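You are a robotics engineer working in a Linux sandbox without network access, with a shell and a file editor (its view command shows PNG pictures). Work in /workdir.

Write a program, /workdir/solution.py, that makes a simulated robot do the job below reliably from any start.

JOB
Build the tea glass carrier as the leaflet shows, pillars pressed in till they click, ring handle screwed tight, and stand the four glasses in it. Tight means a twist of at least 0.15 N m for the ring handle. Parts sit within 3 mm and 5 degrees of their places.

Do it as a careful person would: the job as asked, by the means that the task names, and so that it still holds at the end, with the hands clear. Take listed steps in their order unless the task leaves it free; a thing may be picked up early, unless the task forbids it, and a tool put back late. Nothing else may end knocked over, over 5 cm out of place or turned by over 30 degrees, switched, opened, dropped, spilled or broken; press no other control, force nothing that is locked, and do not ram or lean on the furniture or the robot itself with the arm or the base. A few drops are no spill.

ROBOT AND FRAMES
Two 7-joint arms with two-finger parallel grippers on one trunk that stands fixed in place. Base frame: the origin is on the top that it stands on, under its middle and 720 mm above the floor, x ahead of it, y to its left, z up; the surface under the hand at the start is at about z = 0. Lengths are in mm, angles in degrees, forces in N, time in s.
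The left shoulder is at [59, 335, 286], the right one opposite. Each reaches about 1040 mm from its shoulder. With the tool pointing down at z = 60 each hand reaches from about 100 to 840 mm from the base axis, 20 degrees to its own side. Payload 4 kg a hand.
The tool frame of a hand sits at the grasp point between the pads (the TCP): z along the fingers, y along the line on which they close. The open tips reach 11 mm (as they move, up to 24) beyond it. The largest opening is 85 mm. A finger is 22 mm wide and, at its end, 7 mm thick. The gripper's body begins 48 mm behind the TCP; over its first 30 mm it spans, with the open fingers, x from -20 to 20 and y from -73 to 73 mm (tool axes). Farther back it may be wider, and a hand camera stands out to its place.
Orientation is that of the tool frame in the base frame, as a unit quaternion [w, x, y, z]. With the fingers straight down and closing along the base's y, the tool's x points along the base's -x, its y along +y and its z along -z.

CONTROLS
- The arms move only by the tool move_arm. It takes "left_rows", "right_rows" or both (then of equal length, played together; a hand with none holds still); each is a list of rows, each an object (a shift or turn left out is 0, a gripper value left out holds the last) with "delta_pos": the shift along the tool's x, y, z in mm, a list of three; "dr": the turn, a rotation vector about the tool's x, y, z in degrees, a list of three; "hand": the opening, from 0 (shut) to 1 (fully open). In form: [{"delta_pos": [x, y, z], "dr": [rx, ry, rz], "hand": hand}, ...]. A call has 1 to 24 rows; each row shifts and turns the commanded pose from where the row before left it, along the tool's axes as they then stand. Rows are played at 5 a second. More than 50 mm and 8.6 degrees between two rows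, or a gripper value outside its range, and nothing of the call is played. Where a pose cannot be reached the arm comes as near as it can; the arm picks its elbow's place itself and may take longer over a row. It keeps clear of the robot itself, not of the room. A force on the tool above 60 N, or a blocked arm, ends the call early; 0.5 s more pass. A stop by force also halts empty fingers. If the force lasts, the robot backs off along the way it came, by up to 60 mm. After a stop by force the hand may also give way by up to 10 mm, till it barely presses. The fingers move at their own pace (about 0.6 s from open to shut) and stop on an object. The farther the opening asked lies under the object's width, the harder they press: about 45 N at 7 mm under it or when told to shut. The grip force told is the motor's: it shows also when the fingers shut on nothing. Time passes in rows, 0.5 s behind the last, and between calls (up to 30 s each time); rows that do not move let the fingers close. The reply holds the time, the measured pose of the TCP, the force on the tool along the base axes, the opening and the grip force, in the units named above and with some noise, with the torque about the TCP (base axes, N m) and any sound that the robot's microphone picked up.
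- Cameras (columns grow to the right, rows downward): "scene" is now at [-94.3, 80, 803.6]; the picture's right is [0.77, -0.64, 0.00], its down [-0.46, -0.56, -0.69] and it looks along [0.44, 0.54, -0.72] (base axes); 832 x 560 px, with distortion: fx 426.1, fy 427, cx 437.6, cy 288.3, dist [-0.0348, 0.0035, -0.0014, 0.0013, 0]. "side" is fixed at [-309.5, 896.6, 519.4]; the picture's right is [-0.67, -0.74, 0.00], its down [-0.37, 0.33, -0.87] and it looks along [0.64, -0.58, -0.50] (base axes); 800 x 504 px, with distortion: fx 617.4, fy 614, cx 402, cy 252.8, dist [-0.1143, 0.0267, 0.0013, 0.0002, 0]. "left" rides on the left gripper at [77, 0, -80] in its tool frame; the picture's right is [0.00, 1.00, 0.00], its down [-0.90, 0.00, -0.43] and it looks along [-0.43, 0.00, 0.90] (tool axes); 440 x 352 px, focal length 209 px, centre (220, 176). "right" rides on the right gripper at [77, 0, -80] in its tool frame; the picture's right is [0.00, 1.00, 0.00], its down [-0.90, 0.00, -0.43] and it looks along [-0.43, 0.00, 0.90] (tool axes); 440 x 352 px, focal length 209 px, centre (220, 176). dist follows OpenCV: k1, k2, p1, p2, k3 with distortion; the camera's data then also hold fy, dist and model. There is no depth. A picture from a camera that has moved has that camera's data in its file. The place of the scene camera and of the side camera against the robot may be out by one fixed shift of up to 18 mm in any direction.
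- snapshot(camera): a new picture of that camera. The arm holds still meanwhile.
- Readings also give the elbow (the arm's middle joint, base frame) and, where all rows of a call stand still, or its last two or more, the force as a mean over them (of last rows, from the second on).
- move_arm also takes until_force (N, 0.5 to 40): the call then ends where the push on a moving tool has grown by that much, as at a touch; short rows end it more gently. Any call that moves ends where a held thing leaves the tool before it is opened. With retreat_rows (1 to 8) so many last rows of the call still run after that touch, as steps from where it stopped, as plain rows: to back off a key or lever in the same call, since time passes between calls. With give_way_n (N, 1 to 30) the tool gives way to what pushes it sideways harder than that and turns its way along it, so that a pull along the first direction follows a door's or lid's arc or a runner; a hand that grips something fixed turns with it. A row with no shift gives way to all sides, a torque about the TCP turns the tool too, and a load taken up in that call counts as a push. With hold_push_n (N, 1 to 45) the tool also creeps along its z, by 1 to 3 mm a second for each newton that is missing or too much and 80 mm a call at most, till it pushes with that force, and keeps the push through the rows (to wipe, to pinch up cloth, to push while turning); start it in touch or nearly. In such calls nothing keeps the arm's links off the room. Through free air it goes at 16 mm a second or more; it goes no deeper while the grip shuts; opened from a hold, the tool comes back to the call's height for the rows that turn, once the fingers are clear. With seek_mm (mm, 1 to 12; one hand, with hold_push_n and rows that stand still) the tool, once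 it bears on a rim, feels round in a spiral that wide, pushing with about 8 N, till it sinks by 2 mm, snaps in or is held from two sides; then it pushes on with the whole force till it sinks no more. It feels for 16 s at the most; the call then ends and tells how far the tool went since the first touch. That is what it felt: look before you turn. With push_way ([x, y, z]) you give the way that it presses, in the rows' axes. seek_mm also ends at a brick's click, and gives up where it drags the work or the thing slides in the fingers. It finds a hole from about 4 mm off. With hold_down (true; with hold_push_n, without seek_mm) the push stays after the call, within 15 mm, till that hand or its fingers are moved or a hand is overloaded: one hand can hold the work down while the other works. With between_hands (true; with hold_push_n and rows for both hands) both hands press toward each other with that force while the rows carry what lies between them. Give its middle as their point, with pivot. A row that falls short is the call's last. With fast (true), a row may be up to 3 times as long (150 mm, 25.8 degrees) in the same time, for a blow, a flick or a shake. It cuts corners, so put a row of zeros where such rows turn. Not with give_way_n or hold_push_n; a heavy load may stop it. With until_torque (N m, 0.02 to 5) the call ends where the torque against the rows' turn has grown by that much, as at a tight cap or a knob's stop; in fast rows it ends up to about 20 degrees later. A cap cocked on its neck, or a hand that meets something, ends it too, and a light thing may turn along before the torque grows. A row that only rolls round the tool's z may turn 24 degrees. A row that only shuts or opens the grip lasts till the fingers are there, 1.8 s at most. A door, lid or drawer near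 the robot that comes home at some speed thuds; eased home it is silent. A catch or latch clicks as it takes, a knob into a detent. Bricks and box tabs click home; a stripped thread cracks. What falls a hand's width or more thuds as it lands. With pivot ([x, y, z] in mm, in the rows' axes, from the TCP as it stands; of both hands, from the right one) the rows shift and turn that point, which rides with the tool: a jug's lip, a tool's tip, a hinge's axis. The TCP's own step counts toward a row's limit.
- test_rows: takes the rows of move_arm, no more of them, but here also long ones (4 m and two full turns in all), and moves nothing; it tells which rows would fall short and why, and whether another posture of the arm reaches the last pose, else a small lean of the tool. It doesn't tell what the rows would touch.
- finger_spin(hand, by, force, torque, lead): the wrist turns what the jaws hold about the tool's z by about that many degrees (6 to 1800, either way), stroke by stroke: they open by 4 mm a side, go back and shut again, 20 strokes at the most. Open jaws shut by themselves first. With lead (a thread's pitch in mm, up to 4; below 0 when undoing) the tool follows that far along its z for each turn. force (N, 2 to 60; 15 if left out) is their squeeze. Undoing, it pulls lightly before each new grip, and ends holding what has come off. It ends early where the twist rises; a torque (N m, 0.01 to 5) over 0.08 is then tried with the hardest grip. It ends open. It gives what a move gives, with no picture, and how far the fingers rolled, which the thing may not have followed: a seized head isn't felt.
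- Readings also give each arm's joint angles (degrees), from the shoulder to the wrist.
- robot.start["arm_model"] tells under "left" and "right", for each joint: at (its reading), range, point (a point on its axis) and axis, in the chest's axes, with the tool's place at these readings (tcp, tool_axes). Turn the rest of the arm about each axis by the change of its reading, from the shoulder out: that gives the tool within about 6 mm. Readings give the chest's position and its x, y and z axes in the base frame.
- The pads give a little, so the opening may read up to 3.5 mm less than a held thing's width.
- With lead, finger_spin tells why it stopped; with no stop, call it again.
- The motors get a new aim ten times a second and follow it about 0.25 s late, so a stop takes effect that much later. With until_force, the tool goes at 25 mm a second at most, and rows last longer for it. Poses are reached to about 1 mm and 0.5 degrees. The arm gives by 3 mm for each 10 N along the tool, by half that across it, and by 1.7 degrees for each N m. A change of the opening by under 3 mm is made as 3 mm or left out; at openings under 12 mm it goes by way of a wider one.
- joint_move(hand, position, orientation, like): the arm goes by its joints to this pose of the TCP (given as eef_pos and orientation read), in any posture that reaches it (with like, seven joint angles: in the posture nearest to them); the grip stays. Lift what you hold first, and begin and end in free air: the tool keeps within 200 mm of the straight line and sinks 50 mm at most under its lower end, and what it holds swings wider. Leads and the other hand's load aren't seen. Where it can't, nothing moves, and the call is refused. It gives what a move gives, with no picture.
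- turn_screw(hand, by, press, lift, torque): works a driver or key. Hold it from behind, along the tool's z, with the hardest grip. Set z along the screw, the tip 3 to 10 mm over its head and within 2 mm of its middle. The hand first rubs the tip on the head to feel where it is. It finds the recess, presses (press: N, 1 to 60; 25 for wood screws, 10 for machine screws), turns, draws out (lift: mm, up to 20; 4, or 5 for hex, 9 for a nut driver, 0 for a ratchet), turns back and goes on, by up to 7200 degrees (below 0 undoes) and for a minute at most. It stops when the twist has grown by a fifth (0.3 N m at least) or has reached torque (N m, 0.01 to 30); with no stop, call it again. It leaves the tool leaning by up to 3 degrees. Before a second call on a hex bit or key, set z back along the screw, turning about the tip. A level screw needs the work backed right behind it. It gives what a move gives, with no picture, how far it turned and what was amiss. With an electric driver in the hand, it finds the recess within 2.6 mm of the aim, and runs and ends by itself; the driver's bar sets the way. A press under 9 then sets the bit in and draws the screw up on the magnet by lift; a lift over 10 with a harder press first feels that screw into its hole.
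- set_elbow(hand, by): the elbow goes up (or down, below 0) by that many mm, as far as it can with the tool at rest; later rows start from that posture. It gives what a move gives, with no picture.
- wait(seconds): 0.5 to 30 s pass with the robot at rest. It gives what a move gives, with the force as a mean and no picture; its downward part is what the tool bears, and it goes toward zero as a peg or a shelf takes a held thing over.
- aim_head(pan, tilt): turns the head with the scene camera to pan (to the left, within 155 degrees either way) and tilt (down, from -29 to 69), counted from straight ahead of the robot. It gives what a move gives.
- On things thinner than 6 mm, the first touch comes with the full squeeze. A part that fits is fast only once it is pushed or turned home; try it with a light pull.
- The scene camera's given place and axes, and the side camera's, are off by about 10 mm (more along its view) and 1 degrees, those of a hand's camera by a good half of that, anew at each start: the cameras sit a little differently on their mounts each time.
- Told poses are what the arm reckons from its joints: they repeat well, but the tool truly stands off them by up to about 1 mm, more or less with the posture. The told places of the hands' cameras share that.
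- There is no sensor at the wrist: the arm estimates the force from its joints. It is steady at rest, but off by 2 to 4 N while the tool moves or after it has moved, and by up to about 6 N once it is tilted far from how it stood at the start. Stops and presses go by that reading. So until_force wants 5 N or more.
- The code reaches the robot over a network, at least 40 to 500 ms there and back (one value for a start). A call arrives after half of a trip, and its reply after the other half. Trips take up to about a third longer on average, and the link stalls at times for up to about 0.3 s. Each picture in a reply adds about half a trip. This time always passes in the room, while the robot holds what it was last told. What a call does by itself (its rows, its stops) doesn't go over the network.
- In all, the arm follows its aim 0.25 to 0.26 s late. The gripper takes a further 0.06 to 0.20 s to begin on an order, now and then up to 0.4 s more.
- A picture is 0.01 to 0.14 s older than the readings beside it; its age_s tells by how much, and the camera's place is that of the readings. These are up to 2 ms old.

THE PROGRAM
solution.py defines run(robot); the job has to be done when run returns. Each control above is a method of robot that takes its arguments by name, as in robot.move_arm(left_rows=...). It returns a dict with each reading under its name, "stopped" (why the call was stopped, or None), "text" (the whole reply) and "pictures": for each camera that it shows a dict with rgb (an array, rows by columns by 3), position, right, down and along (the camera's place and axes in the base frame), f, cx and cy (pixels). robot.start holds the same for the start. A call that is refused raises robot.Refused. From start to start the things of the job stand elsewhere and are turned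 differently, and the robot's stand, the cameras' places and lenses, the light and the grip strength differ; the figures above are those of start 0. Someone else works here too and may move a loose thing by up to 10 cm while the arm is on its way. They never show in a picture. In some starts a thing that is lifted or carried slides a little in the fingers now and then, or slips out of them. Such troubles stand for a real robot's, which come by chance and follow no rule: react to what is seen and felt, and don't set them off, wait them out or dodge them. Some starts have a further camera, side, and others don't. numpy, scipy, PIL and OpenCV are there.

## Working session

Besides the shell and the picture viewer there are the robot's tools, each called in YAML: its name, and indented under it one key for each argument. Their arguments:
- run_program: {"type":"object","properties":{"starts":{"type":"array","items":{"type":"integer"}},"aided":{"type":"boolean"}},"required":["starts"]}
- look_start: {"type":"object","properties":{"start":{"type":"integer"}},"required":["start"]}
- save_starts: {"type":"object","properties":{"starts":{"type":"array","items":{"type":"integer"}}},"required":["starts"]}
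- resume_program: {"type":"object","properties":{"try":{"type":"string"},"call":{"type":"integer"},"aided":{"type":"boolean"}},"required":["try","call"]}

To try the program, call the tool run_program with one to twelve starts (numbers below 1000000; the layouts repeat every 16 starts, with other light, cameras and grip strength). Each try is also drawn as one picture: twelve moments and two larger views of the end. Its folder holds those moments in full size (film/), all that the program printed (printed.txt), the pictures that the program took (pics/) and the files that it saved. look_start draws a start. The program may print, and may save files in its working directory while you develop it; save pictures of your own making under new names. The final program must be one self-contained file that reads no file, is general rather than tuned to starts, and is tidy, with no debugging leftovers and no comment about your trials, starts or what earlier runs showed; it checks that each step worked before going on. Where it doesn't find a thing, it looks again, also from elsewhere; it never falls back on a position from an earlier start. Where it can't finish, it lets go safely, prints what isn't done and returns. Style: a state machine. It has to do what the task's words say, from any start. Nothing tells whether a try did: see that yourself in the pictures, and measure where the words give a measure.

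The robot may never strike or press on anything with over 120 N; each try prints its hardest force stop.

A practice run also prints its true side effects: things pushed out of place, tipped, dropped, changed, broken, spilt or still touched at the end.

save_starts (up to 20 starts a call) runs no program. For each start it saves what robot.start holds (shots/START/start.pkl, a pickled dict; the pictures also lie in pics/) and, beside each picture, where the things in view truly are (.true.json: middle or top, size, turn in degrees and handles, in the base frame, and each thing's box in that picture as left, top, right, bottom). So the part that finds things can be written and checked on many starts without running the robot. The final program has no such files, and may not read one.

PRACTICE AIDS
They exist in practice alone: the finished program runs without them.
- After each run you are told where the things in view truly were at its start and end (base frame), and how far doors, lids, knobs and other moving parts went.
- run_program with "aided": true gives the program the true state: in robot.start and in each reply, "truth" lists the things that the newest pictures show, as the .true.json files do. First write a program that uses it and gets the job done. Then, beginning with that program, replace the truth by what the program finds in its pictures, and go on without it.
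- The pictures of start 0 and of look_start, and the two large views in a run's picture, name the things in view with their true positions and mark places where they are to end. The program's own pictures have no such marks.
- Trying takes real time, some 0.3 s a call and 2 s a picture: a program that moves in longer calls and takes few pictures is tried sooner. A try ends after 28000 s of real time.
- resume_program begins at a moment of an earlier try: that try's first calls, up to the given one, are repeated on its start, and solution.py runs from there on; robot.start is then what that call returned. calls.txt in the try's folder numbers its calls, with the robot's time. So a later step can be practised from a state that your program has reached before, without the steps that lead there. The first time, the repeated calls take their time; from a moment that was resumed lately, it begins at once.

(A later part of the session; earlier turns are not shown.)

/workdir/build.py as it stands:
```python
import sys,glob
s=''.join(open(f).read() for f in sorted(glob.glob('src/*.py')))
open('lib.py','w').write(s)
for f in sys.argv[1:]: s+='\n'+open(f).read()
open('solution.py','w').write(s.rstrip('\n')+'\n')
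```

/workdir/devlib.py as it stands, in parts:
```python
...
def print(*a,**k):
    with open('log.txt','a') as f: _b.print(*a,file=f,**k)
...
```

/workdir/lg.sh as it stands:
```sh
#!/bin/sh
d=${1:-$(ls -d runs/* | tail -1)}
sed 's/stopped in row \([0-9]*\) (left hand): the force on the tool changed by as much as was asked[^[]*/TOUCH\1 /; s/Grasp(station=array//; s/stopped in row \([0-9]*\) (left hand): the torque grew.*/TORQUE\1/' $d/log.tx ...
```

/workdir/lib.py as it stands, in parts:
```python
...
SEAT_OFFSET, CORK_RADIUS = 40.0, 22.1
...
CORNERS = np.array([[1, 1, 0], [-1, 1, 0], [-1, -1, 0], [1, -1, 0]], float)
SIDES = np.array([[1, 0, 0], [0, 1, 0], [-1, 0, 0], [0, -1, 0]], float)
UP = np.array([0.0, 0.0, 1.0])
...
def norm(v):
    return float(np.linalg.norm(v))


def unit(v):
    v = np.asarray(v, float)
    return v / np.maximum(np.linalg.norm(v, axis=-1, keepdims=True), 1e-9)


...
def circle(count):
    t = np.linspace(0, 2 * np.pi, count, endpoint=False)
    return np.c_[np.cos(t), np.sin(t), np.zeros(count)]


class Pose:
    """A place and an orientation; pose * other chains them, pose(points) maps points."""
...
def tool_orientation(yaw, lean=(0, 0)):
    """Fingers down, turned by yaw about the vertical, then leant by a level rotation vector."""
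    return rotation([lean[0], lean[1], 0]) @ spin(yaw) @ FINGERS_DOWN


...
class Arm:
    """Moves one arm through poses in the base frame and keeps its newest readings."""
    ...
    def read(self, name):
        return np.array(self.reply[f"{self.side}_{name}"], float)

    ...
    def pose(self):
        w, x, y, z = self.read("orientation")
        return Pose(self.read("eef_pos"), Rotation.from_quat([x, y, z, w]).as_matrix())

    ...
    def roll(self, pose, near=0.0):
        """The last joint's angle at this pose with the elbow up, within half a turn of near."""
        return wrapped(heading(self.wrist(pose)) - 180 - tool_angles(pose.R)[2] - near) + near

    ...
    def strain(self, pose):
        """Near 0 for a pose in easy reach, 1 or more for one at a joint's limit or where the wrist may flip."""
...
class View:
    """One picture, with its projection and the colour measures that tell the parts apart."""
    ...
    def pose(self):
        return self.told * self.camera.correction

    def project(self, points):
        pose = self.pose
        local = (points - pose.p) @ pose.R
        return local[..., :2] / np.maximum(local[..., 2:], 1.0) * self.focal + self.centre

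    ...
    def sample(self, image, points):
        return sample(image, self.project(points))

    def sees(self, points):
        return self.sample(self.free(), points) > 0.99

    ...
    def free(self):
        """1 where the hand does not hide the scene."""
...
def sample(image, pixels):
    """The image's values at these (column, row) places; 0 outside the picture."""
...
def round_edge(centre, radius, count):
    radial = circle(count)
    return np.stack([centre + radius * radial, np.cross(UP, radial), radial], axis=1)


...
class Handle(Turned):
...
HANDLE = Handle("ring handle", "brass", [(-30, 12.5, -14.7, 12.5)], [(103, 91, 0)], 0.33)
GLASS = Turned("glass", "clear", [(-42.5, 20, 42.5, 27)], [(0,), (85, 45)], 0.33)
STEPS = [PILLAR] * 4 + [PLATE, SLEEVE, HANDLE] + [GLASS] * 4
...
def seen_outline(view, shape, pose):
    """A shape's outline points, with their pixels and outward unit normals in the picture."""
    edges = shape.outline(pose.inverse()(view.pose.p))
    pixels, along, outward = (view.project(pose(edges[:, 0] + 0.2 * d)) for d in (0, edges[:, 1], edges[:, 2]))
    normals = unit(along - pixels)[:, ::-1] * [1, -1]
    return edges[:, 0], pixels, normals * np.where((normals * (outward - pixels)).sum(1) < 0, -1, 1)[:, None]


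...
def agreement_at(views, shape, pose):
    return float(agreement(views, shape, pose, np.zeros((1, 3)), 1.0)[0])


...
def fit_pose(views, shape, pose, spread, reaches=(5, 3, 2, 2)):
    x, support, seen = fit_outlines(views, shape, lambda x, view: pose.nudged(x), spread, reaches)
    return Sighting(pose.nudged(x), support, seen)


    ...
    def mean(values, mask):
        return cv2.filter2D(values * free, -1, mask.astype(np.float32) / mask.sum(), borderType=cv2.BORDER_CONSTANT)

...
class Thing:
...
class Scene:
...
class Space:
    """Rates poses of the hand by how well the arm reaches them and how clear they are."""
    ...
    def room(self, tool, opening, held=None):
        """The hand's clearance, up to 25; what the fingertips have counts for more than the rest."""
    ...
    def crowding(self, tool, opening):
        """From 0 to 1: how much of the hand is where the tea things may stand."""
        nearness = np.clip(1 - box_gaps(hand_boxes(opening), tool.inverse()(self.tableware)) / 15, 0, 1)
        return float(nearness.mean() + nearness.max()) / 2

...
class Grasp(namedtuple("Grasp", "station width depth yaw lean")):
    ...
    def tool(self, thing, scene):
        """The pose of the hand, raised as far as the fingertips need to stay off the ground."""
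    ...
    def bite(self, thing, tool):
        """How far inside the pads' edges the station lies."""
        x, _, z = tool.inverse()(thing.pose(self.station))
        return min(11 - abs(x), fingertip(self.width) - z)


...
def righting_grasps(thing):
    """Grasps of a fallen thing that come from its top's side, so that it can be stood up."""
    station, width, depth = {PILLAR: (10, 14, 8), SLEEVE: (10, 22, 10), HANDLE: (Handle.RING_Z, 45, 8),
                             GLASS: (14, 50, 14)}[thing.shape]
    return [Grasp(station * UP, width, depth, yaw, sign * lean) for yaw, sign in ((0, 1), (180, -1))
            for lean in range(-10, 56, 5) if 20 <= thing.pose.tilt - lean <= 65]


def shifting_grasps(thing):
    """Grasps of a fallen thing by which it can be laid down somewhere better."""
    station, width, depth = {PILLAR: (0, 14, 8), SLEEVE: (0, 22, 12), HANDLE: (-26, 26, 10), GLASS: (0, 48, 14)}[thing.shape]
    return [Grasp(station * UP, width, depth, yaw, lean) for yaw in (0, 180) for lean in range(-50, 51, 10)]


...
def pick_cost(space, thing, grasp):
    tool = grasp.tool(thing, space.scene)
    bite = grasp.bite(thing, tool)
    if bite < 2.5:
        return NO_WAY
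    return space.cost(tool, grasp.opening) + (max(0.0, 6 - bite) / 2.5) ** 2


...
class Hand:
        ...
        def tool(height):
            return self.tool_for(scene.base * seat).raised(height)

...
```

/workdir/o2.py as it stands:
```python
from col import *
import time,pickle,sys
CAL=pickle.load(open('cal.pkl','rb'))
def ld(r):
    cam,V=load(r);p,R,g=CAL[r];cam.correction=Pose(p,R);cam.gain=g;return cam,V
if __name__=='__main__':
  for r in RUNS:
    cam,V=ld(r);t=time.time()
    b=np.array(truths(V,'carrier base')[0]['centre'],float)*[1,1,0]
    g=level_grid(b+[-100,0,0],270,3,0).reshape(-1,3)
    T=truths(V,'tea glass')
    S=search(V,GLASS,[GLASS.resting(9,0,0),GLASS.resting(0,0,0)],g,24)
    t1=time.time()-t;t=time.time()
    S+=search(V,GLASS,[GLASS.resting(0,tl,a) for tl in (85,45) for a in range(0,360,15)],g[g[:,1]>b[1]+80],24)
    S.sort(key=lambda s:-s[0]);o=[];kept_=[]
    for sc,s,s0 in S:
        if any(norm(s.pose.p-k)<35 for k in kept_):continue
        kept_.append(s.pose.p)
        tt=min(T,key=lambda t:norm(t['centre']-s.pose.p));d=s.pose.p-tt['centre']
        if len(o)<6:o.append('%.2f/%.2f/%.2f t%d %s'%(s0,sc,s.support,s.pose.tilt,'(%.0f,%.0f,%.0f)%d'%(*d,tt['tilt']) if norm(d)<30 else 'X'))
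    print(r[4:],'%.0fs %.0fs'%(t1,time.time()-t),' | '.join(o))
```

View /workdir/v/tray.png

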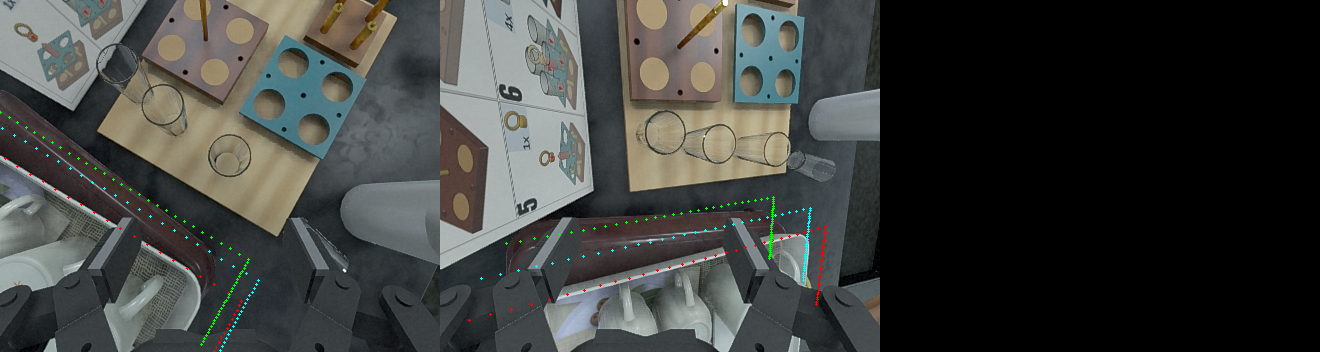

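```bash
cd /workdir && cat simlite.py; cat mkresume.py; ls runs/017_start56/state* runs/017_start59/state* runs/017_start58/state* | tr '\n' ' '; python3 - <<'E'
d=eval(open('/workdir/runs/017_start56/state00.txt').read().replace('array','list'))
m=d['model']['left'];print(m['range'])
E
```

```text
# offline planner check with a scene made from the truth of a survey run
from o2 import *
import pickle
class FakeRobot:
    Refused=RuntimeError
    def __init__(s,n): s.start=pickle.load(open(f'shots/{n}/start.pkl','rb'))
def scene_of(r):
    cam,V=ld(r)
    s,board=spot(V[0],BOARD,9);board=fit_pose(V[:1],BOARD,board,LEVEL,(8,5,3,2)).pose
    sc=Scene(board,leaflet_foot(V[0],board),fit_pose(V[:7],BASE,spot(V[0],BASE,29)[1],LEVEL).pose);sc.loose.append(Thing(PLATE,fit_pose([V[0],V[12]],PLATE,spot(V[0],PLATE,25)[1],LEVEL,(10,6,3,2)).pose))
    for sh in (PILLAR,SLEEVE,HANDLE,GLASS): sc.find(V,sh,board.p,340,STEPS.count(sh))
    return (board.p,board.R),sc.leaflet,(sc.base.p,sc.base.R),[(t.shape.name,t.pose.p,t.pose.R) for t in sc.loose]
SH={s.name:s for s in STEPS}
def get(r):
    f=f'scene_{r}.pkl'
    if not os.path.exists(f): pickle.dump(scene_of(r),open(f,'wb'))
    b,l,ba,T=pickle.load(open(f,'rb'));sc=Scene(Pose(*b),l,Pose(*ba));sc.loose=[Thing(SH[n],Pose(p,R)) for n,p,R in T];return sc
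Arm.can_reach=lambda *a:True
import lib;lib.print=lambda *a:LOG.append(a);LOG=[]
if __name__=='__main__':
  for r in [r for r in RUNS if r.split('start')[1] in sys.argv[1:]]:
    sc=get(r);arm=Arm(FakeRobot(int(r.split('start')[1])%16),'left');arm.aim=Pose([400,225,200],tool_orientation(170));print(r,len(sc.loose))
    for sh in STEPS:
        th=max([t for t in sc.loose if t.shape is sh],key=lambda t:t.upright)
        for k in range(4):
            t=time.time();p=plan(Space(arm,sc,0),th)
            if not p: print('  NO PLAN',sh.name,th.pose.p,LOG[-2:]);break
            g,kind=p;tool=g.tool(th,sc);hold=tool.inverse()*th.pose;c=LOG[-1][2];sc.loose.remove(th);goal=Errand(Space(arm,sc,0),sh,kind).best_goal(hold,g.opening)[1];sc.loose.append(th);t2=goal*hold.inverse()
            if c>2 or kind!=Kind.MOUNT or time.time()-t>2: print('  %s %s (%d,%d) c%.1f lean %d roll %d>%d bite %.1f -> (%d,%d) %.0fs'%(sh.name[:5],kind.name,*th.pose.p[:2],c,g.lean,arm.roll(tool),arm.roll(t2),g.bite(th,tool),*goal.p[:2],time.time()-t))
            th.pose=goal
            if kind==Kind.MOUNT:break
        sc.loose.remove(th);sc.mounted.append(Thing(sh,sc.base.inverse()*th.pose))
import sys,subprocess
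run,n=sys.argv[1],int(sys.argv[2])
txt=open(f'runs/{run}/state{n:02d}.txt').read();t=eval(txt)['t']
call=[l.split()[0] for l in open(f'runs/{run}/calls.txt') if abs(float(l.split()[1])-t)<0.06][0]
open('t_resume.py','w').write('_S='+txt+'''
def run(robot):
    robot.start.setdefault('arm_model',_S['model'])
    job=Job(robot);SH={s.name:s for s in STEPS}
    job.camera.correction=Pose(*_S['corr']);job.camera.gain=np.array(_S['gain'],np.float32);job.camera.slack=3
    sc=job.scene=Scene(Pose(*_S['board']),_S['leaflet'],Pose(*_S['base']))
    sc.loose=[Thing(SH[n],Pose(*p)) for n,p in _S['loose']];sc.mounted=[Thing(SH[n],Pose(*p)) for n,p in _S['mounted']]
    job.hand=Hand(job.arm,job.camera,sc)
    job.run(job.choose)
''')
subprocess.run(['python3','build.py','devlib.py','t_resume.py']+sys.argv[3:]);print('call',call)
runs/017_start56/state00.txt runs/017_start56/state01.txt runs/017_start56/state02.txt runs/017_start56/state03.txt runs/017_start56/state04.txt runs/017_start56/state05.txt runs/017_start56/state06.txt runs/017_start56/state06_1.txt runs/017_start56/state06_2.txt runs/017_start56/state06_3.txt runs/017_start56/state06_4.txt runs/017_start56/state06_5.txt runs/017_start56/state06_6.txt runs/017_start56/state06_7.txt runs/017_start56/state06_8.txt runs/017_start56/state06_9.txt runs/017_start58/state00.txt runs/017_start58/state01.txt runs/017_start58/state02.txt runs/017_start58/state03.txt runs/017_start58/state04.txt runs/017_start58/state05.txt runs/017_start58/state06.txt runs/017_start58/state07.txt runs/017_start58/state08.txt runs/017_start58/state09.txt runs/017_start58/state10.txt runs/017_start59/state00.txt runs/017_start59/state01.txt runs/017_start59/state02.txt runs/017_start59/state03.txt runs/017_start59/state04.txt runs/017_start59/state05.txt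 runs/017_start59/state06.txt runs/017_start59/state06_6.txt runs/017_start59/state07.txt runs/017_start59/state08.txt runs/017_start59/state09.txt runs/017_start59/state09_30.txt runs/017_start59/state10.txt [[-175.0, 175.0], [-126.0, 126.0], [-175.0, 175.0], [2.0, 145.0], [-175.0, 175.0], [-117.0, 117.0], [-175.0, 175.0]]
```

```bash
cd /workdir && cat > st.py <<'E'
# offline: scenes from recorded states
import pickle,glob,sys,time,numpy as np
import lib
from lib import *
np.set_printoptions(precision=1,suppress=True,linewidth=200)
SH={s.name:s for s in STEPS}
class FakeRobot:
    Refused=RuntimeError
    def __init__(s): s.start=pickle.load(open('shots/0/start.pkl','rb'))
Arm.can_reach=lambda *a:True
LOG=[];lib.print=lambda *a:LOG.append(a)
def load(f):
    S=eval(open(f).read())
    sc=Scene(Pose(*S['board']),S['leaflet'],Pose(*S['base']))
    sc.loose=[Thing(SH[n],Pose(*p)) for n,p in S['loose']];sc.mounted=[Thing(SH[n],Pose(*p)) for n,p in S['mounted']]
    arm=Arm(FakeRobot(),'left');arm.aim=Pose([400,225,200],tool_orientation(170))
    return sc,arm
E
python3 - <<'E'
from st import *
sc,arm=load('runs/017_start56/state06_1.txt');sp=Space(arm,sc,0)
th=[t for t in sc.loose if t.shape is HANDLE][0];print(th.pose.p,th.pose.axis,th.pose([0,0,-26]))
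for g in shifting_grasps(th)+righting_grasps(th):
    t=g.tool(th,sc);print(g.station[2],g.yaw,g.lean,t.axis,'bite %.1f room %.1f crowd %.2f strain %.2f cost %.1f'%(g.bite(th,t),sp.room(t,g.opening),sp.crowding(t,g.opening),arm.strain(t),pick_cost(sp,th,g)))
E
```

```text
[420.9 104.4  18.6] [ 1.   0.1 -0.2] [395.8 101.8  24.7]
-26.0 0 -50 [ 0.8  0.1 -0.6] bite 9.5 room 0.0 crowd 0.00 strain 1.65 cost 100.0
-26.0 0 -40 [ 0.6  0.1 -0.8] bite 9.5 room 0.0 crowd 0.00 strain 1.71 cost 100.0
-26.0 0 -30 [ 0.5  0.  -0.9] bite 9.9 room 0.0 crowd 0.00 strain 1.54 cost 100.0
-26.0 0 -20 [ 0.3  0.  -0.9] bite 10.0 room 0.0 crowd 0.00 strain 0.98 cost 100.0
-26.0 0 -10 [ 0.2 -0.  -1. ] bite 10.0 room 0.0 crowd 0.00 strain 0.88 cost 100.0
-26.0 0 0 [ 0. -0. -1.] bite 10.0 room 0.0 crowd 0.00 strain 0.16 cost 100.0
-26.0 0 10 [-0.2 -0.  -1. ] bite 10.0 room 0.0 crowd 0.00 strain 0.37 cost 100.0
-26.0 0 20 [-0.3 -0.1 -0.9] bite 10.0 room 0.0 crowd 0.00 strain 0.51 cost 100.0
-26.0 0 30 [-0.5 -0.1 -0.9] bite 9.9 room 0.0 crowd 0.00 strain 0.62 cost 100.0
-26.0 0 40 [-0.6 -0.1 -0.8] bite 9.5 room 0.0 crowd 0.00 strain 0.70 cost 100.0
-26.0 0 50 [-0.8 -0.1 -0.6] bite 9.5 room 0.0 crowd 0.00 strain 0.77 cost 100.0
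-26.0 180 -50 [-0.8 -0.1 -0.6] bite 9.5 room 0.0 crowd 0.00 strain 0.00 cost 100.0
-26.0 180 -40 [-0.6 -0.1 -0.8] bite 9.5 room 0.0 crowd 0.00 strain 0.00 cost 100.0
-26.0 180 -30 [-0.5 -0.1 -0.9] bite 9.9 room 0.0 crowd 0.00 strain 0.00 cost 100.0
-26.0 180 -20 [-0.3 -0.1 -0.9] bite 10.0 room 0.0 crowd 0.00 strain 0.00 cost 100.0
-26.0 180 -10 [-0.2 -0.  -1. ] bite 10.0 room 0.0 crowd 0.00 strain 0.00 cost 100.0
-26.0 180 0 [ 0. -0. -1.] bite 10.0 room 0.0 crowd 0.00 strain 0.11 cost 100.0
-26.0 180 10 [ 0.2 -0.  -1. ] bite 10.0 room 0.0 crowd 0.00 strain 0.88 cost 100.0
-26.0 180 20 [ 0.3  0.  -0.9] bite 10.0 room 0.0 crowd 0.00 strain 0.98 cost 100.0
-26.0 180 30 [ 0.5  0.  -0.9] bite 9.9 room 0.0 crowd 0.00 strain 1.54 cost 100.0
-26.0 180 40 [ 0.6  0.1 -0.8] bite 9.5 room 0.0 crowd 0.00 strain 1.71 cost 100.0
-26.0 180 50 [ 0.8  0.1 -0.6] bite 9.5 room 0.0 crowd 0.00 strain 1.65 cost 100.0
6.5 0 40 [-0.6 -0.1 -0.8] bite 4.3 room 0.0 crowd 0.00 strain 0.73 cost 100.5
6.5 0 45 [-0.7 -0.1 -0.7] bite 3.9 room 0.0 crowd 0.00 strain 0.76 cost 100.7
6.5 0 50 [-0.8 -0.1 -0.6] bite 4.4 room 0.0 crowd 0.00 strain 0.80 cost 100.4
6.5 0 55 [-0.8 -0.1 -0.6] bite 4.1 room 0.0 crowd 0.00 strain 0.83 cost 100.6
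6.5 180 -40 [-0.6 -0.1 -0.8] bite 4.3 room 0.0 crowd 0.00 strain 0.00 cost 100.5
6.5 180 -45 [-0.7 -0.1 -0.7] bite 3.9 room 0.0 crowd 0.00 strain 0.00 cost 100.7
6.5 180 -50 [-0.8 -0.1 -0.6] bite 4.4 room 0.0 crowd 0.00 strain 0.21 cost 100.4
6.5 180 -55 [-0.8 -0.1 -0.6] bite 4.1 room -2.6 crowd 0.00 strain 0.58 cost 100.6
```

```bash
cd /workdir && python3 - <<'E'
import glob,re,numpy as np,collections
D=collections.defaultdict(list)
for f in sorted(glob.glob('runs/01[5-7]*/log.txt')):
    for l in open(f,errors='ignore'):
        m=re.match(r'seated\? (.*) (\d) \[(.*)\] tilt (.*) score (.*)',l)
        if m: D[(m[1],f[5:16])].append(float(m[5]))
for sh in ('pillar','plate','sleeve','ring handle','glass'):
    print(sh)
    for (s,r),v in D.items():
        if s==sh:
            v=np.array(v);hi=v[v>0.36];lo=v[v<=0.36]
            print('  ',r[-2:],'%.2f-%.2f'%(hi.min(),hi.max()) if len(hi) else '', '| low %.2f-%.2f (%d)'%(lo.min(),lo.max(),len(lo)) if len(lo) else '',end=';')
    print()
E
./lg.sh runs/017_start63 | grep -a -v -E "^held|true-est|^base|^seated|^elbow|^twist|^board|== tighten|== survey|== recover" | tail -42 | cut -c1-120
```

```text
pillar
   32 0.67-0.72 | low 0.00-0.02 (4);   35 0.74-0.76 | low 0.00-0.00 (4);   42 0.71-0.73 | low -0.00--0.00 (4);   47 0.74-0.78 | low 0.00-0.00 (4);   42 0.71-0.75 ;   48 0.69-0.73 | low 0.00-0.00 (4);   49 0.71-0.76 | low 0.00-0.00 (4);   50 0.71-0.74 | low 0.00-0.00 (4);   51 0.69-0.76 | low 0.00-0.00 (4);   52 0.68-0.78 | low 0.00-0.00 (4);   53 0.71-0.77 | low 0.00-0.00 (4);   54 0.70-0.78 | low 0.00-0.00 (4);   55 0.39-0.76 | low 0.00-0.00 (4);   56 0.69-0.76 | low 0.00-0.00 (4);   58 0.72-0.77 | low 0.00-0.00 (4);   59 0.68-0.77 | low 0.00-0.01 (4);   63 0.66-0.78 | low -0.06-0.00 (6);
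plate
   32 0.67-0.79 ;   35 0.70-0.80 ;   42 0.65-0.80 ;   47 0.67-0.79 ;   48 0.80-0.80 ;   49 0.78-0.79 ;   50 0.80-0.80 ;   51 0.80-0.80 ;   52 0.78-0.78 ;   53 0.80-0.80 ;   54 0.80-0.80 ;   55 0.80-0.80 ;   56 0.78-0.80 ;   58 0.80-0.80 ;   59 0.78-0.79 ;   63 0.80-0.80 ;
sleeve
   32 0.74-0.74 | low 0.13-0.21 (10);   35 0.79-0.79 | low 0.28-0.29 (2);   42 0.78-0.78 | low 0.31-0.31 (1);   47 0.79-0.79 | low 0.29-0.31 (9);   48 0.74-0.74 ;   49 0.66-0.76 ;   50 0.78-0.78 ;   51 0.53-0.53 ;   52 0.70-0.70 ;   53 0.79-0.79 ;   54 0.74-0.74 ;   55 0.78-0.78 ;   56 0.68-0.73 ;   58 0.78-0.78 ;   59 0.66-0.79 ;   63 0.79-0.79 ;
ring handle
   32 0.58-0.64 ;   35 0.54-0.68 ;   42 0.58-0.67 ;   47 0.53-0.68 ;   48 0.62-0.68 ;   49 0.61-0.67 | low 0.00-0.00 (1);   50 0.59-0.68 ;   51 0.64-0.65 ;   52 0.54-0.64 ;   53 0.67-0.68 ;   54 0.66-0.67 ;   55 0.61-0.70 ;   56  | low 0.00-0.01 (9);   58 0.70-0.70 ;   59 0.56-0.67 | low 0.00-0.00 (1);   63 0.61-0.69 ;
glass
   32 0.54-0.65 ;   35 0.65-0.66 | low 0.09-0.16 (8);   42 0.49-0.66 | low 0.12-0.21 (3);   47 0.51-0.68 | low 0.11-0.17 (27);   48 0.53-0.68 ;   49 0.48-0.59 | low 0.22-0.34 (4);   50 0.54-0.71 ;   51 0.49-0.67 ;   52 0.45-0.61 ;   53 0.50-0.65 ;   54 0.51-0.69 ;   55 0.52-0.67 ;   58 0.60-0.65 ;   59 0.48-0.77 | low 0.14-0.30 (119);   63 0.51-0.66 | low 0.18-0.21 (4);
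== fetch 1096.1
refit glass [366.62 400.14  51.51] d [-1.34  0.97 -0.  ] tilt 0.0 sup 0.95 n 58 score 0.73
MOUNT cost 1.532139797927891
plan MOUNT ([ 0.,  0., 32.]), width=54, depth=12, yaw=345, lean=-10)
refit glass [366.14 400.25  51.51] d [-0.48  0.11 -0.  ] tilt 0.0 sup 0.92 n 122 score 0.69
gripped 53.1 33.9 [0.8 0.2 0. ] [ 0.15 -0.79  0.42]
== mount 1116.8
goal (array([394.06, 179.5 ,  71.75]), 48)
lower [-0.64 -0.29 -0.11] [ 0.1 -1.6  1. ] TOUCH14 []
== check 1138.8
== fetch 1141.2
refit glass [129.77 405.47  24.49] d [ 0.03  0.57 -0.04] tilt 83.8 sup 0.75 n 256 score 0.52
STAND cost 100.0
LAY cost 9.161091224655642
plan LAY ([0., 0., 0.]), width=48, depth=14, yaw=0, lean=-40)
refit glass [129.55 405.53  23.9 ] d [-0.22  0.06 -0.59] tilt 83.7 sup 0.76 n 337 score 0.53
gripped 47.6 33.9 [ 0.6 -1.2  1. ] [0.4  0.7  0.58]
== put_down 1181.5
goal (array([296.34, 387.69,  32.63]), 90)
lower [0.37 0.37 3.46] [ 0.7 -1.2 -0.1] TOUCH6 []
== fetch 1194.9
refit glass [296.75 388.93  32.82] d [0.41 1.23 0.19] tilt 83.5 sup 0.79 n 253 score 0.52
STAND cost 3.4103683050959424
plan STAND ([ 0.,  0., 14.]), width=50, depth=14, yaw=0, lean=25)
refit glass [296.73 388.85  32.85] d [-0.02 -0.08  0.02] tilt 82.7 sup 0.80 n 336 score 0.55
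gripped 49.9 33.7 [ 1.8 -0.6  1.2] [ 0.31  0.59 -0.22]
== put_down 1229.4
goal (array([320.32, 399.19,  51.51]), 180)
lower [-0.53  0.04  5.29] [-0.1 -0.9  2.3] TOUCH6 []
== fetch 1242.5
refit glass [321.61 399.22  51.51] d [1.29 0.03 0.  ] tilt 0.0 sup 0.93 n 57 score 0.70
MOUNT cost 1.1673415179871638
plan MOUNT ([ 0.,  0., 32.]), width=54, depth=12, yaw=0, lean=-10)
refit glass [321.47 399.09  51.51] d [-0.15 -0.13  0.  ] tilt 0.0 sup 0.88 n 121 score 0.67
gripped 52.4 27.0 [1.7 0.3 0.1] [-0.38 -0.09  0.42]
== mount 1260.9
goal (array([390.09, 260.57,  71.72]), -57)
lower [ 0.02  0.   -0.48] [0.  1.9 4.2] None []
== check 1280.1
== inspect 1282.8
== finish 1302.3
The carrier is built and the four glasses stand in it.
```

```bash
cd /workdir && cat > vw.py <<'E'
import pickle,glob,sys,time,numpy as np
import lib
from lib import *
np.set_printoptions(precision=2,suppress=True,linewidth=200)
def view(f):
    d=pickle.load(open(f,'rb'))
    class C: correction=Pose(*d['corr']);slack=3;gain=d['gain']
    v=View(C,d['pic'],Pose(*d['tool']),d['opening']);v.d=d;v.truth=d['truth'] or [];return v
E
python3 - <<'E'
from vw import *
class Rim:
    measure='clear'
    @staticmethod
    def outline(eye): return round_edge(GLASS.half*UP,27,36)
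for r in sorted(glob.glob('runs/017*')):
    try: S=eval(open(r+'/state07.txt').read())
    except: continue
    base=Pose(*S['base']);R={True:[],False:[]}
    for f in sorted(glob.glob(r+'/view*.pkl'))[:190]:
        v=view(f)
        if v.d['t']<S['t'] or v.opening<80 or norm(v.pose.p-base.p)>330: continue
        for c in CORNERS:
            pose=base*Pose(SEAT_OFFSET*c+GLASS.half*UP)
            if v.sees(pose.p+30*SIDES+42*UP).mean()<0.9: continue
            there=any(t['name']=='tea glass' and norm(t['centre']-pose.p)<8 for t in v.truth)
            seen=fit_pose([v],GLASS,pose,(1,1,1.5,1.5,1.5,6)).pose
            R[there].append((agreement_at([v],GLASS,seen),agreement_at([v],Rim,seen)))
    T,F=np.array(R[True]),np.array(R[False])
    print(r[-2:],len(T),'min',T.min(0),np.percentile(T,10,axis=0),len(F),'max',F.max(0),np.percentile(F,90,axis=0))
E
```

```text
48 25 min [0.3  0.28] [0.4 0.5] 8 max [0.41 0.3 ] [0.21 0.14]
49 31 min [0.32 0.42] [0.37 0.51] 25 max [0.46 0.37] [0.38 0.35]
50 25 min [0.38 0.52] [0.41 0.53] 13 max [0.51 0.47] [0.45 0.42]
51 23 min [0.29 0.34] [0.35 0.53] 9 max [0.42 0.56] [0.26 0.22]
52 26 min [0.19 0.17] [0.29 0.45] 11 max [0.48 0.42] [0.42 0.42]
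53 26 min [0.26 0.27] [0.35 0.5 ] 3 max [ 0.03 -0.04] [ 0.02 -0.04]
54 23 min [0.22 0.25] [0.36 0.45] 3 max [ 0.07 -0.02] [ 0.06 -0.02]
55 24 min [0.33 0.38] [0.39 0.53] 5 max [0.26 0.28] [0.22 0.21]
58 6 min [0.2  0.22] [0.35 0.47] 7 max [0.27 0.27] [0.25 0.23]
59 45 min [0.35 0.38] [0.43 0.58] 71 max [0.49 0.42] [0.41 0.33]
63 43 min [0.25 0.44] [0.36 0.49] 23 max [0.5  0.59] [0.42 0.43]
```

```bash
cd /workdir && python3 - <<'E'
from vw import *
class Rim:
    measure='clear'
    @staticmethod
    def outline(eye): return round_edge(GLASS.half*UP,27,36)
ims=[]
for r in ['runs/017_start59','runs/017_start49','runs/017_start50','runs/017_start63']:
    S=eval(open(r+'/state07.txt').read())
    base=Pose(*S['base']);L=[]
    for f in sorted(glob.glob(r+'/view*.pkl'))[:190]:
        v=view(f)
        if v.d['t']<S['t'] or v.opening<80 or norm(v.pose.p-base.p)>330: continue
        for c in CORNERS:
            pose=base*Pose(SEAT_OFFSET*c+GLASS.half*UP)
            if v.sees(pose.p+30*SIDES+42*UP).mean()<0.9: continue
            if any(t['name']=='tea glass' and norm(t['centre']-pose.p)<8 for t in v.truth): continue
            seen=fit_pose([v],GLASS,pose,(1,1,1.5,1.5,1.5,6)).pose
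            L.append((agreement_at([v],Rim,seen),agreement_at([v],GLASS,seen),f,seen))
    for a,b,f,seen in sorted(L,key=lambda l:-l[0])[:2]:
        v=view(f);im=np.ascontiguousarray(np.clip(v.d['pic']['rgb'].astype(float)**0.7*5.3,0,255).astype(np.uint8));im=cv2.resize(im,None,fx=2,fy=2)
        for p in seen_outline(v,GLASS,seen)[1]: cv2.circle(im,tuple(int(2*a+1) for a in p),1,(255,0,0),-1)
        c=(2*v.project(seen.p)).astype(int);im=np.pad(im,((150,150),(150,150),(0,0)))[c[1]:c[1]+300,c[0]:c[0]+300].copy()
        if im.shape!=(300,300,3): continue
        cv2.putText(im,'%s %s %.2f %.2f'%(r[-2:],f[-7:-4],a,b),(3,15),0,.5,(255,255,0),1);ims.append(im)
while len(ims)%4: ims.append(ims[0]*0)
cv2.imwrite('v/e.png',np.vstack([np.hstack(ims[i:i+4]) for i in range(0,len(ims),4)])[:,:,::-1])
E
```

```text
(no output)
```

View /workdir/v/e.png

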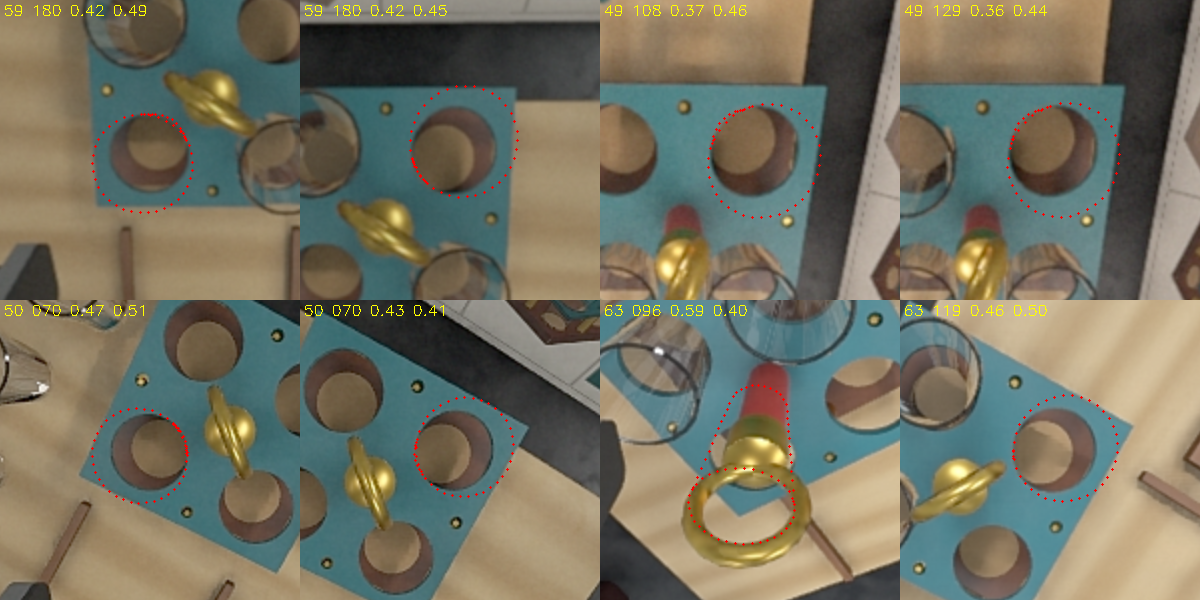

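```bash
cd /workdir && cat > rim.py <<'E'
from vw import *
def rim_shows(views,pose,w=2.5,thr=5):
    shown=seen=0
    for view in views:
        pixels,outer=(view.project(pose(r*circle(36)+GLASS.half*UP)) for r in (GLASS.radius,GLASS.radius+1))
        along=np.roll(pixels,1,0)-np.roll(pixels,-1,0);n=unit(along)[:,::-1]*[1,-1]
        offs=np.arange(-1.5-w,1.51+w,0.5);k=int(2*w)
        P=sample(view.measure('clear'),pixels[:,None]+offs[:,None]*n[:,None])
        line=np.minimum(P[:,:-2*k],P[:,2*k:])-P[:,k:-k]
        ok=sample(view.free(),pixels)>0.99
        shown+=(ok&(line.max(1)>thr)).sum();seen+=ok.sum()
    return shown/(seen+4)
if __name__=='__main__':
  for r in sorted(glob.glob('runs/017*')):
    try: S=eval(open(r+'/state07.txt').read())
    except: continue
    base=Pose(*S['base']);R={True:[],False:[]}
    for f in sorted(glob.glob(r+'/view*.pkl'))[:190]:
        v=view(f)
        if v.d['t']<S['t'] or v.opening<80 or norm(v.pose.p-base.p)>330: continue
        for c in CORNERS:
            pose=base*Pose(SEAT_OFFSET*c+GLASS.half*UP)
            if v.sees(pose.p+30*SIDES+42*UP).mean()<0.9: continue
            there=any(t['name']=='tea glass' and norm(t['centre']-pose.p)<8 for t in v.truth)
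            seen=fit_pose([v],GLASS,pose,(1,1,1.5,1.5,1.5,6)).pose
            R[there].append([rim_shows([v],seen,w,t) for w,t in ((2.5,3),(2.5,6),(3,6),(3,10))])
    T,F=np.array(R[True]),np.array(R[False])
    print(r[-2:],len(T),'min',T.min(0),np.percentile(T,10,axis=0),len(F),'max',F.max(0),np.percentile(F,90,axis=0))
E
python3 rim.py
```

```text
48 25 min [0.6  0.5  0.45 0.42] [0.65 0.6  0.61 0.55] 8 max [0.33 0.25 0.3  0.23] [0.27 0.21 0.25 0.21]
49 31 min [0.12 0.12 0.15 0.12] [0.62 0.57 0.6  0.5 ] 25 max [0.33 0.3  0.33 0.28] [0.28 0.16 0.19 0.11]
50 25 min [0.47 0.45 0.42 0.4 ] [0.62 0.55 0.55 0.53] 13 max [0.33 0.23 0.28 0.2 ] [0.25 0.2  0.2  0.17]
51 23 min [0.53 0.45 0.45 0.42] [0.63 0.51 0.52 0.47] 9 max [0.42 0.3  0.35 0.28] [0.25 0.18 0.19 0.16]
52 26 min [0.33 0.28 0.28 0.25] [0.56 0.47 0.49 0.38] 11 max [0.17 0.1  0.12 0.1 ] [0.15 0.1  0.1  0.05]
53 26 min [0.47 0.45 0.4  0.35] [0.64 0.55 0.56 0.5 ] 3 max [0.17 0.1  0.12 0.07] [0.17 0.1  0.12 0.07]
54 23 min [0.5  0.45 0.45 0.4 ] [0.62 0.56 0.55 0.46] 3 max [0.23 0.12 0.15 0.1 ] [0.21 0.12 0.14 0.09]
55 24 min [0.55 0.45 0.5  0.38] [0.68 0.61 0.68 0.56] 5 max [0.33 0.25 0.3  0.2 ] [0.33 0.22 0.27 0.16]
58 6 min [0.65 0.55 0.57 0.5 ] [0.69 0.61 0.69 0.65] 7 max [0.25 0.17 0.25 0.12] [0.22 0.15 0.19 0.11]
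59 45 min [0.42 0.4  0.42 0.33] [0.49 0.45 0.53 0.42] 71 max [0.28 0.2  0.23 0.17] [0.17 0.12 0.12 0.1 ]
63 43 min [0.53 0.45 0.38 0.33] [0.6  0.52 0.53 0.48] 23 max [0.65 0.57 0.57 0.42] [0.15 0.12 0.12 0.1 ]
```

```bash
cd /workdir && cat slides.py; python3 slides.py 017 2>&1 | tail -30; grep -a -h -A1 "^held" runs/017*/log.txt | grep -a -B1 -E "moved ([2-9]|[0-9][0-9])\." | cut -c1-170
```

```text
from off import *
import sys
TN={'pillar':'brass pillar','plate':'teal hole plate','sleeve':'red sleeve','ring handle':'ring handle','glass':'tea glass'}
def episodes(run):
    ds=[pickle.load(open(f,'rb')) for f in sorted(glob.glob(f'runs/{run}/view*.pkl'))];E=[];prev=False
    for i,d in enumerate(ds):
        h=d.get('held')
        if h and not prev: E.append((h,[]))
        if h: E[-1][1].append(i)
        prev=bool(h)
    return ds,E
if __name__=='__main__':
  for run in [r[5:] for a in sys.argv[1:] for r in sorted(glob.glob(f'runs/{a}*'))]:
    ds,E=episodes(run);o=[]
    for (n,p,R),idx in E:
        for i in idx:
            tool=Pose(*ds[i]['tool']);P=tool*Pose(p,R);T=[t for t in ds[i]['truth'] or [] if t['name']==TN[n]]
            if not T: continue
            t=min(T,key=lambda t:norm(t['centre']-P.p));d=t['centre']-P.p
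            if norm(d)>2.8 or abs(t['tilt']-P.tilt)>2.5: o.append('%s v%d d(tool) %s dz %.1f tilt %d/%.0f'%(n[:5],i,np.round(d@tool.R,1),d[2],t['tilt'],P.tilt))
    print(run,len(E));[print('   ',x) for x in o]
    plate v40 d(tool) [-1.  -0.1  2.8] dz -2.7 tilt 1/0
017_start54 14
    plate v39 d(tool) [1.2 0.2 3.3] dz -3.4 tilt 0/0
    plate v40 d(tool) [1.3 0.1 3.3] dz -3.5 tilt 1/0
017_start55 15
    plate v40 d(tool) [0.7 0.7 2.8] dz -2.9 tilt 0/0
017_start56 6
017_start58 12
    plate v39 d(tool) [ 0.4 -0.7  0.4] dz -0.4 tilt 4/0
    plate v40 d(tool) [ 0.3 -1.4  0.3] dz -0.4 tilt 1/4
    glass v101 d(tool) [-3.  -0.9 -0.7] dz 2.5 tilt 82/85
    glass v102 d(tool) [-3.1 -0.4 -0.8] dz 2.5 tilt 84/86
    glass v103 d(tool) [-2.7 -0.7 -1.3] dz 2.7 tilt 82/85
    glass v104 d(tool) [-2.2 -0.6 -0.9] dz 2.1 tilt 81/84
017_start59 19
    plate v40 d(tool) [0.1 0.1 0.1] dz -0.0 tilt 5/0
    plate v41 d(tool) [-0.3 -0.1 -0.2] dz 0.2 tilt 5/0
    plate v42 d(tool) [ 0.1 -0.4 -0. ] dz 0.1 tilt 1/4
    plate v45 d(tool) [-0.5  0.4  3.6] dz -3.7 tilt 0/0
    plate v46 d(tool) [-0.5 -0.1  3.2] dz -3.2 tilt 0/0
    plate v51 d(tool) [-0.   0.7  2.8] dz -2.8 tilt 0/0
    plate v52 d(tool) [-0.9 -0.   2.8] dz -2.8 tilt 0/0
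    plate v55 d(tool) [-0.1  0.1  3.1] dz -3.1 tilt 0/0
    plate v56 d(tool) [0.2 0.6 3.4] dz -3.3 tilt 0/0
    plate v61 d(tool) [-0.7 -0.   3.5] dz -3.6 tilt 0/0
    plate v62 d(tool) [-1.1 -0.2  3.1] dz -3.2 tilt 0/0
    plate v65 d(tool) [0.1 0.6 3.2] dz -3.1 tilt 0/0
    plate v66 d(tool) [-0.7 -0.7  2.7] dz -2.6 tilt 0/0
017_start63 17
    glass v154 d(tool) [1.3 0.2 1.4] dz -1.8 tilt 3/0
held pillar [ 4.3  -0.05 26.3 ] [ 0.11 -0.06  0.04  0.    0.02 -0.  ] 0.35 [ 0.8   0.02  2.52 -0.05 -0.07  0.02] 0.84 n 45 13.5
      v30 true-est [-0.  -0.3  0.9] tilt 0/0.4 moved 2.6
--
held glass [-10.46  -0.    16.  ] [ 0.25 -0.04  0.05 -0.01 -0.13 -0.02] 0.43 [-0.78  0.06  3.32  0.02 -2.46  0.03] 1.00 n 23 49.1
      v90 true-est [ 1.8 -1.6  4.7] tilt 3/2.6 moved 5.5
--
held ring handle [25.3   0.   20.86] [ 0.02 -0.11  0.11  0.01  0.03 -0.01] 0.69 [-0.72 -0.36  1.67  0.02 -1.86 -0.04] 1.00 n 54 25.8
      v56 true-est [ 1.7 -0.   0.5] tilt 103/105.2 moved 2.8
--
held ring handle [-0.09  0.   -3.29] [ 0.01  0.11  0.   -0.    0.   -0.03] 0.29 [-0.93 -0.17  7.25 -0.04 -1.09 -0.12] 0.82 n 34 26.1
      v59 true-est [-0.6  0.8  1.6] tilt 2/0.7 moved 7.7
--
held ring handle [25.5  -0.   19.96] [ 0.23 -0.09  0.13  0.01  0.01 -0.01] 0.58 [-0.14 -0.17  1.99  0.01 -1.45 -0.01] 1.00 n 55 26.0
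      v56 true-est [-0.5  0.   1.2] tilt 102/104.9 moved 2.7
--
held plate [-40.05   0.14  19.47] [-0.04 -0.05 -0.02  0.03  0.02 -0.02] 0.22 [ 0.47 -0.34 -3.02  0.03 -4.36  0.06] 0.96 n 56 32.8
      v39 true-est [-0.5  0.4 -3.4] tilt 4/4.3 moved 8.8
--
held ring handle [ 0.04 -0.   20.78] [ 0.31  0.01  0.1  -0.   -0.02 -0.01] 0.16 [ 0.87  0.02  1.76 -0.05  0.45 -0.02] 1.00 n 59 43.2
      v51 true-est [-0.7 -0.1 -0.2] tilt 0/0.4 moved 2.2
--
held plate [40.2  -0.08 18.93] [-0.2  -0.03 -0.06 -0.01  0.05 -0.04] 0.27 [-0.1   0.55 -2.6  -0.21  4.9  -0.05] 0.94 n 100 32.8
      v40 true-est [ 0.5 -0.5 -2.6] tilt 5/5.1 moved 9.3
--
held ring handle [ 0.26  0.   -3.29] [-0.16  0.11 -0.03  0.03 -0.06  0.  ] 0.21 [-1.76  0.31  1.31  0.06 -0.02  0.03] 0.86 n 28 25.5
      v76 true-est [0.1 1.2 1.1] tilt 0/0.1 moved 2.2
```

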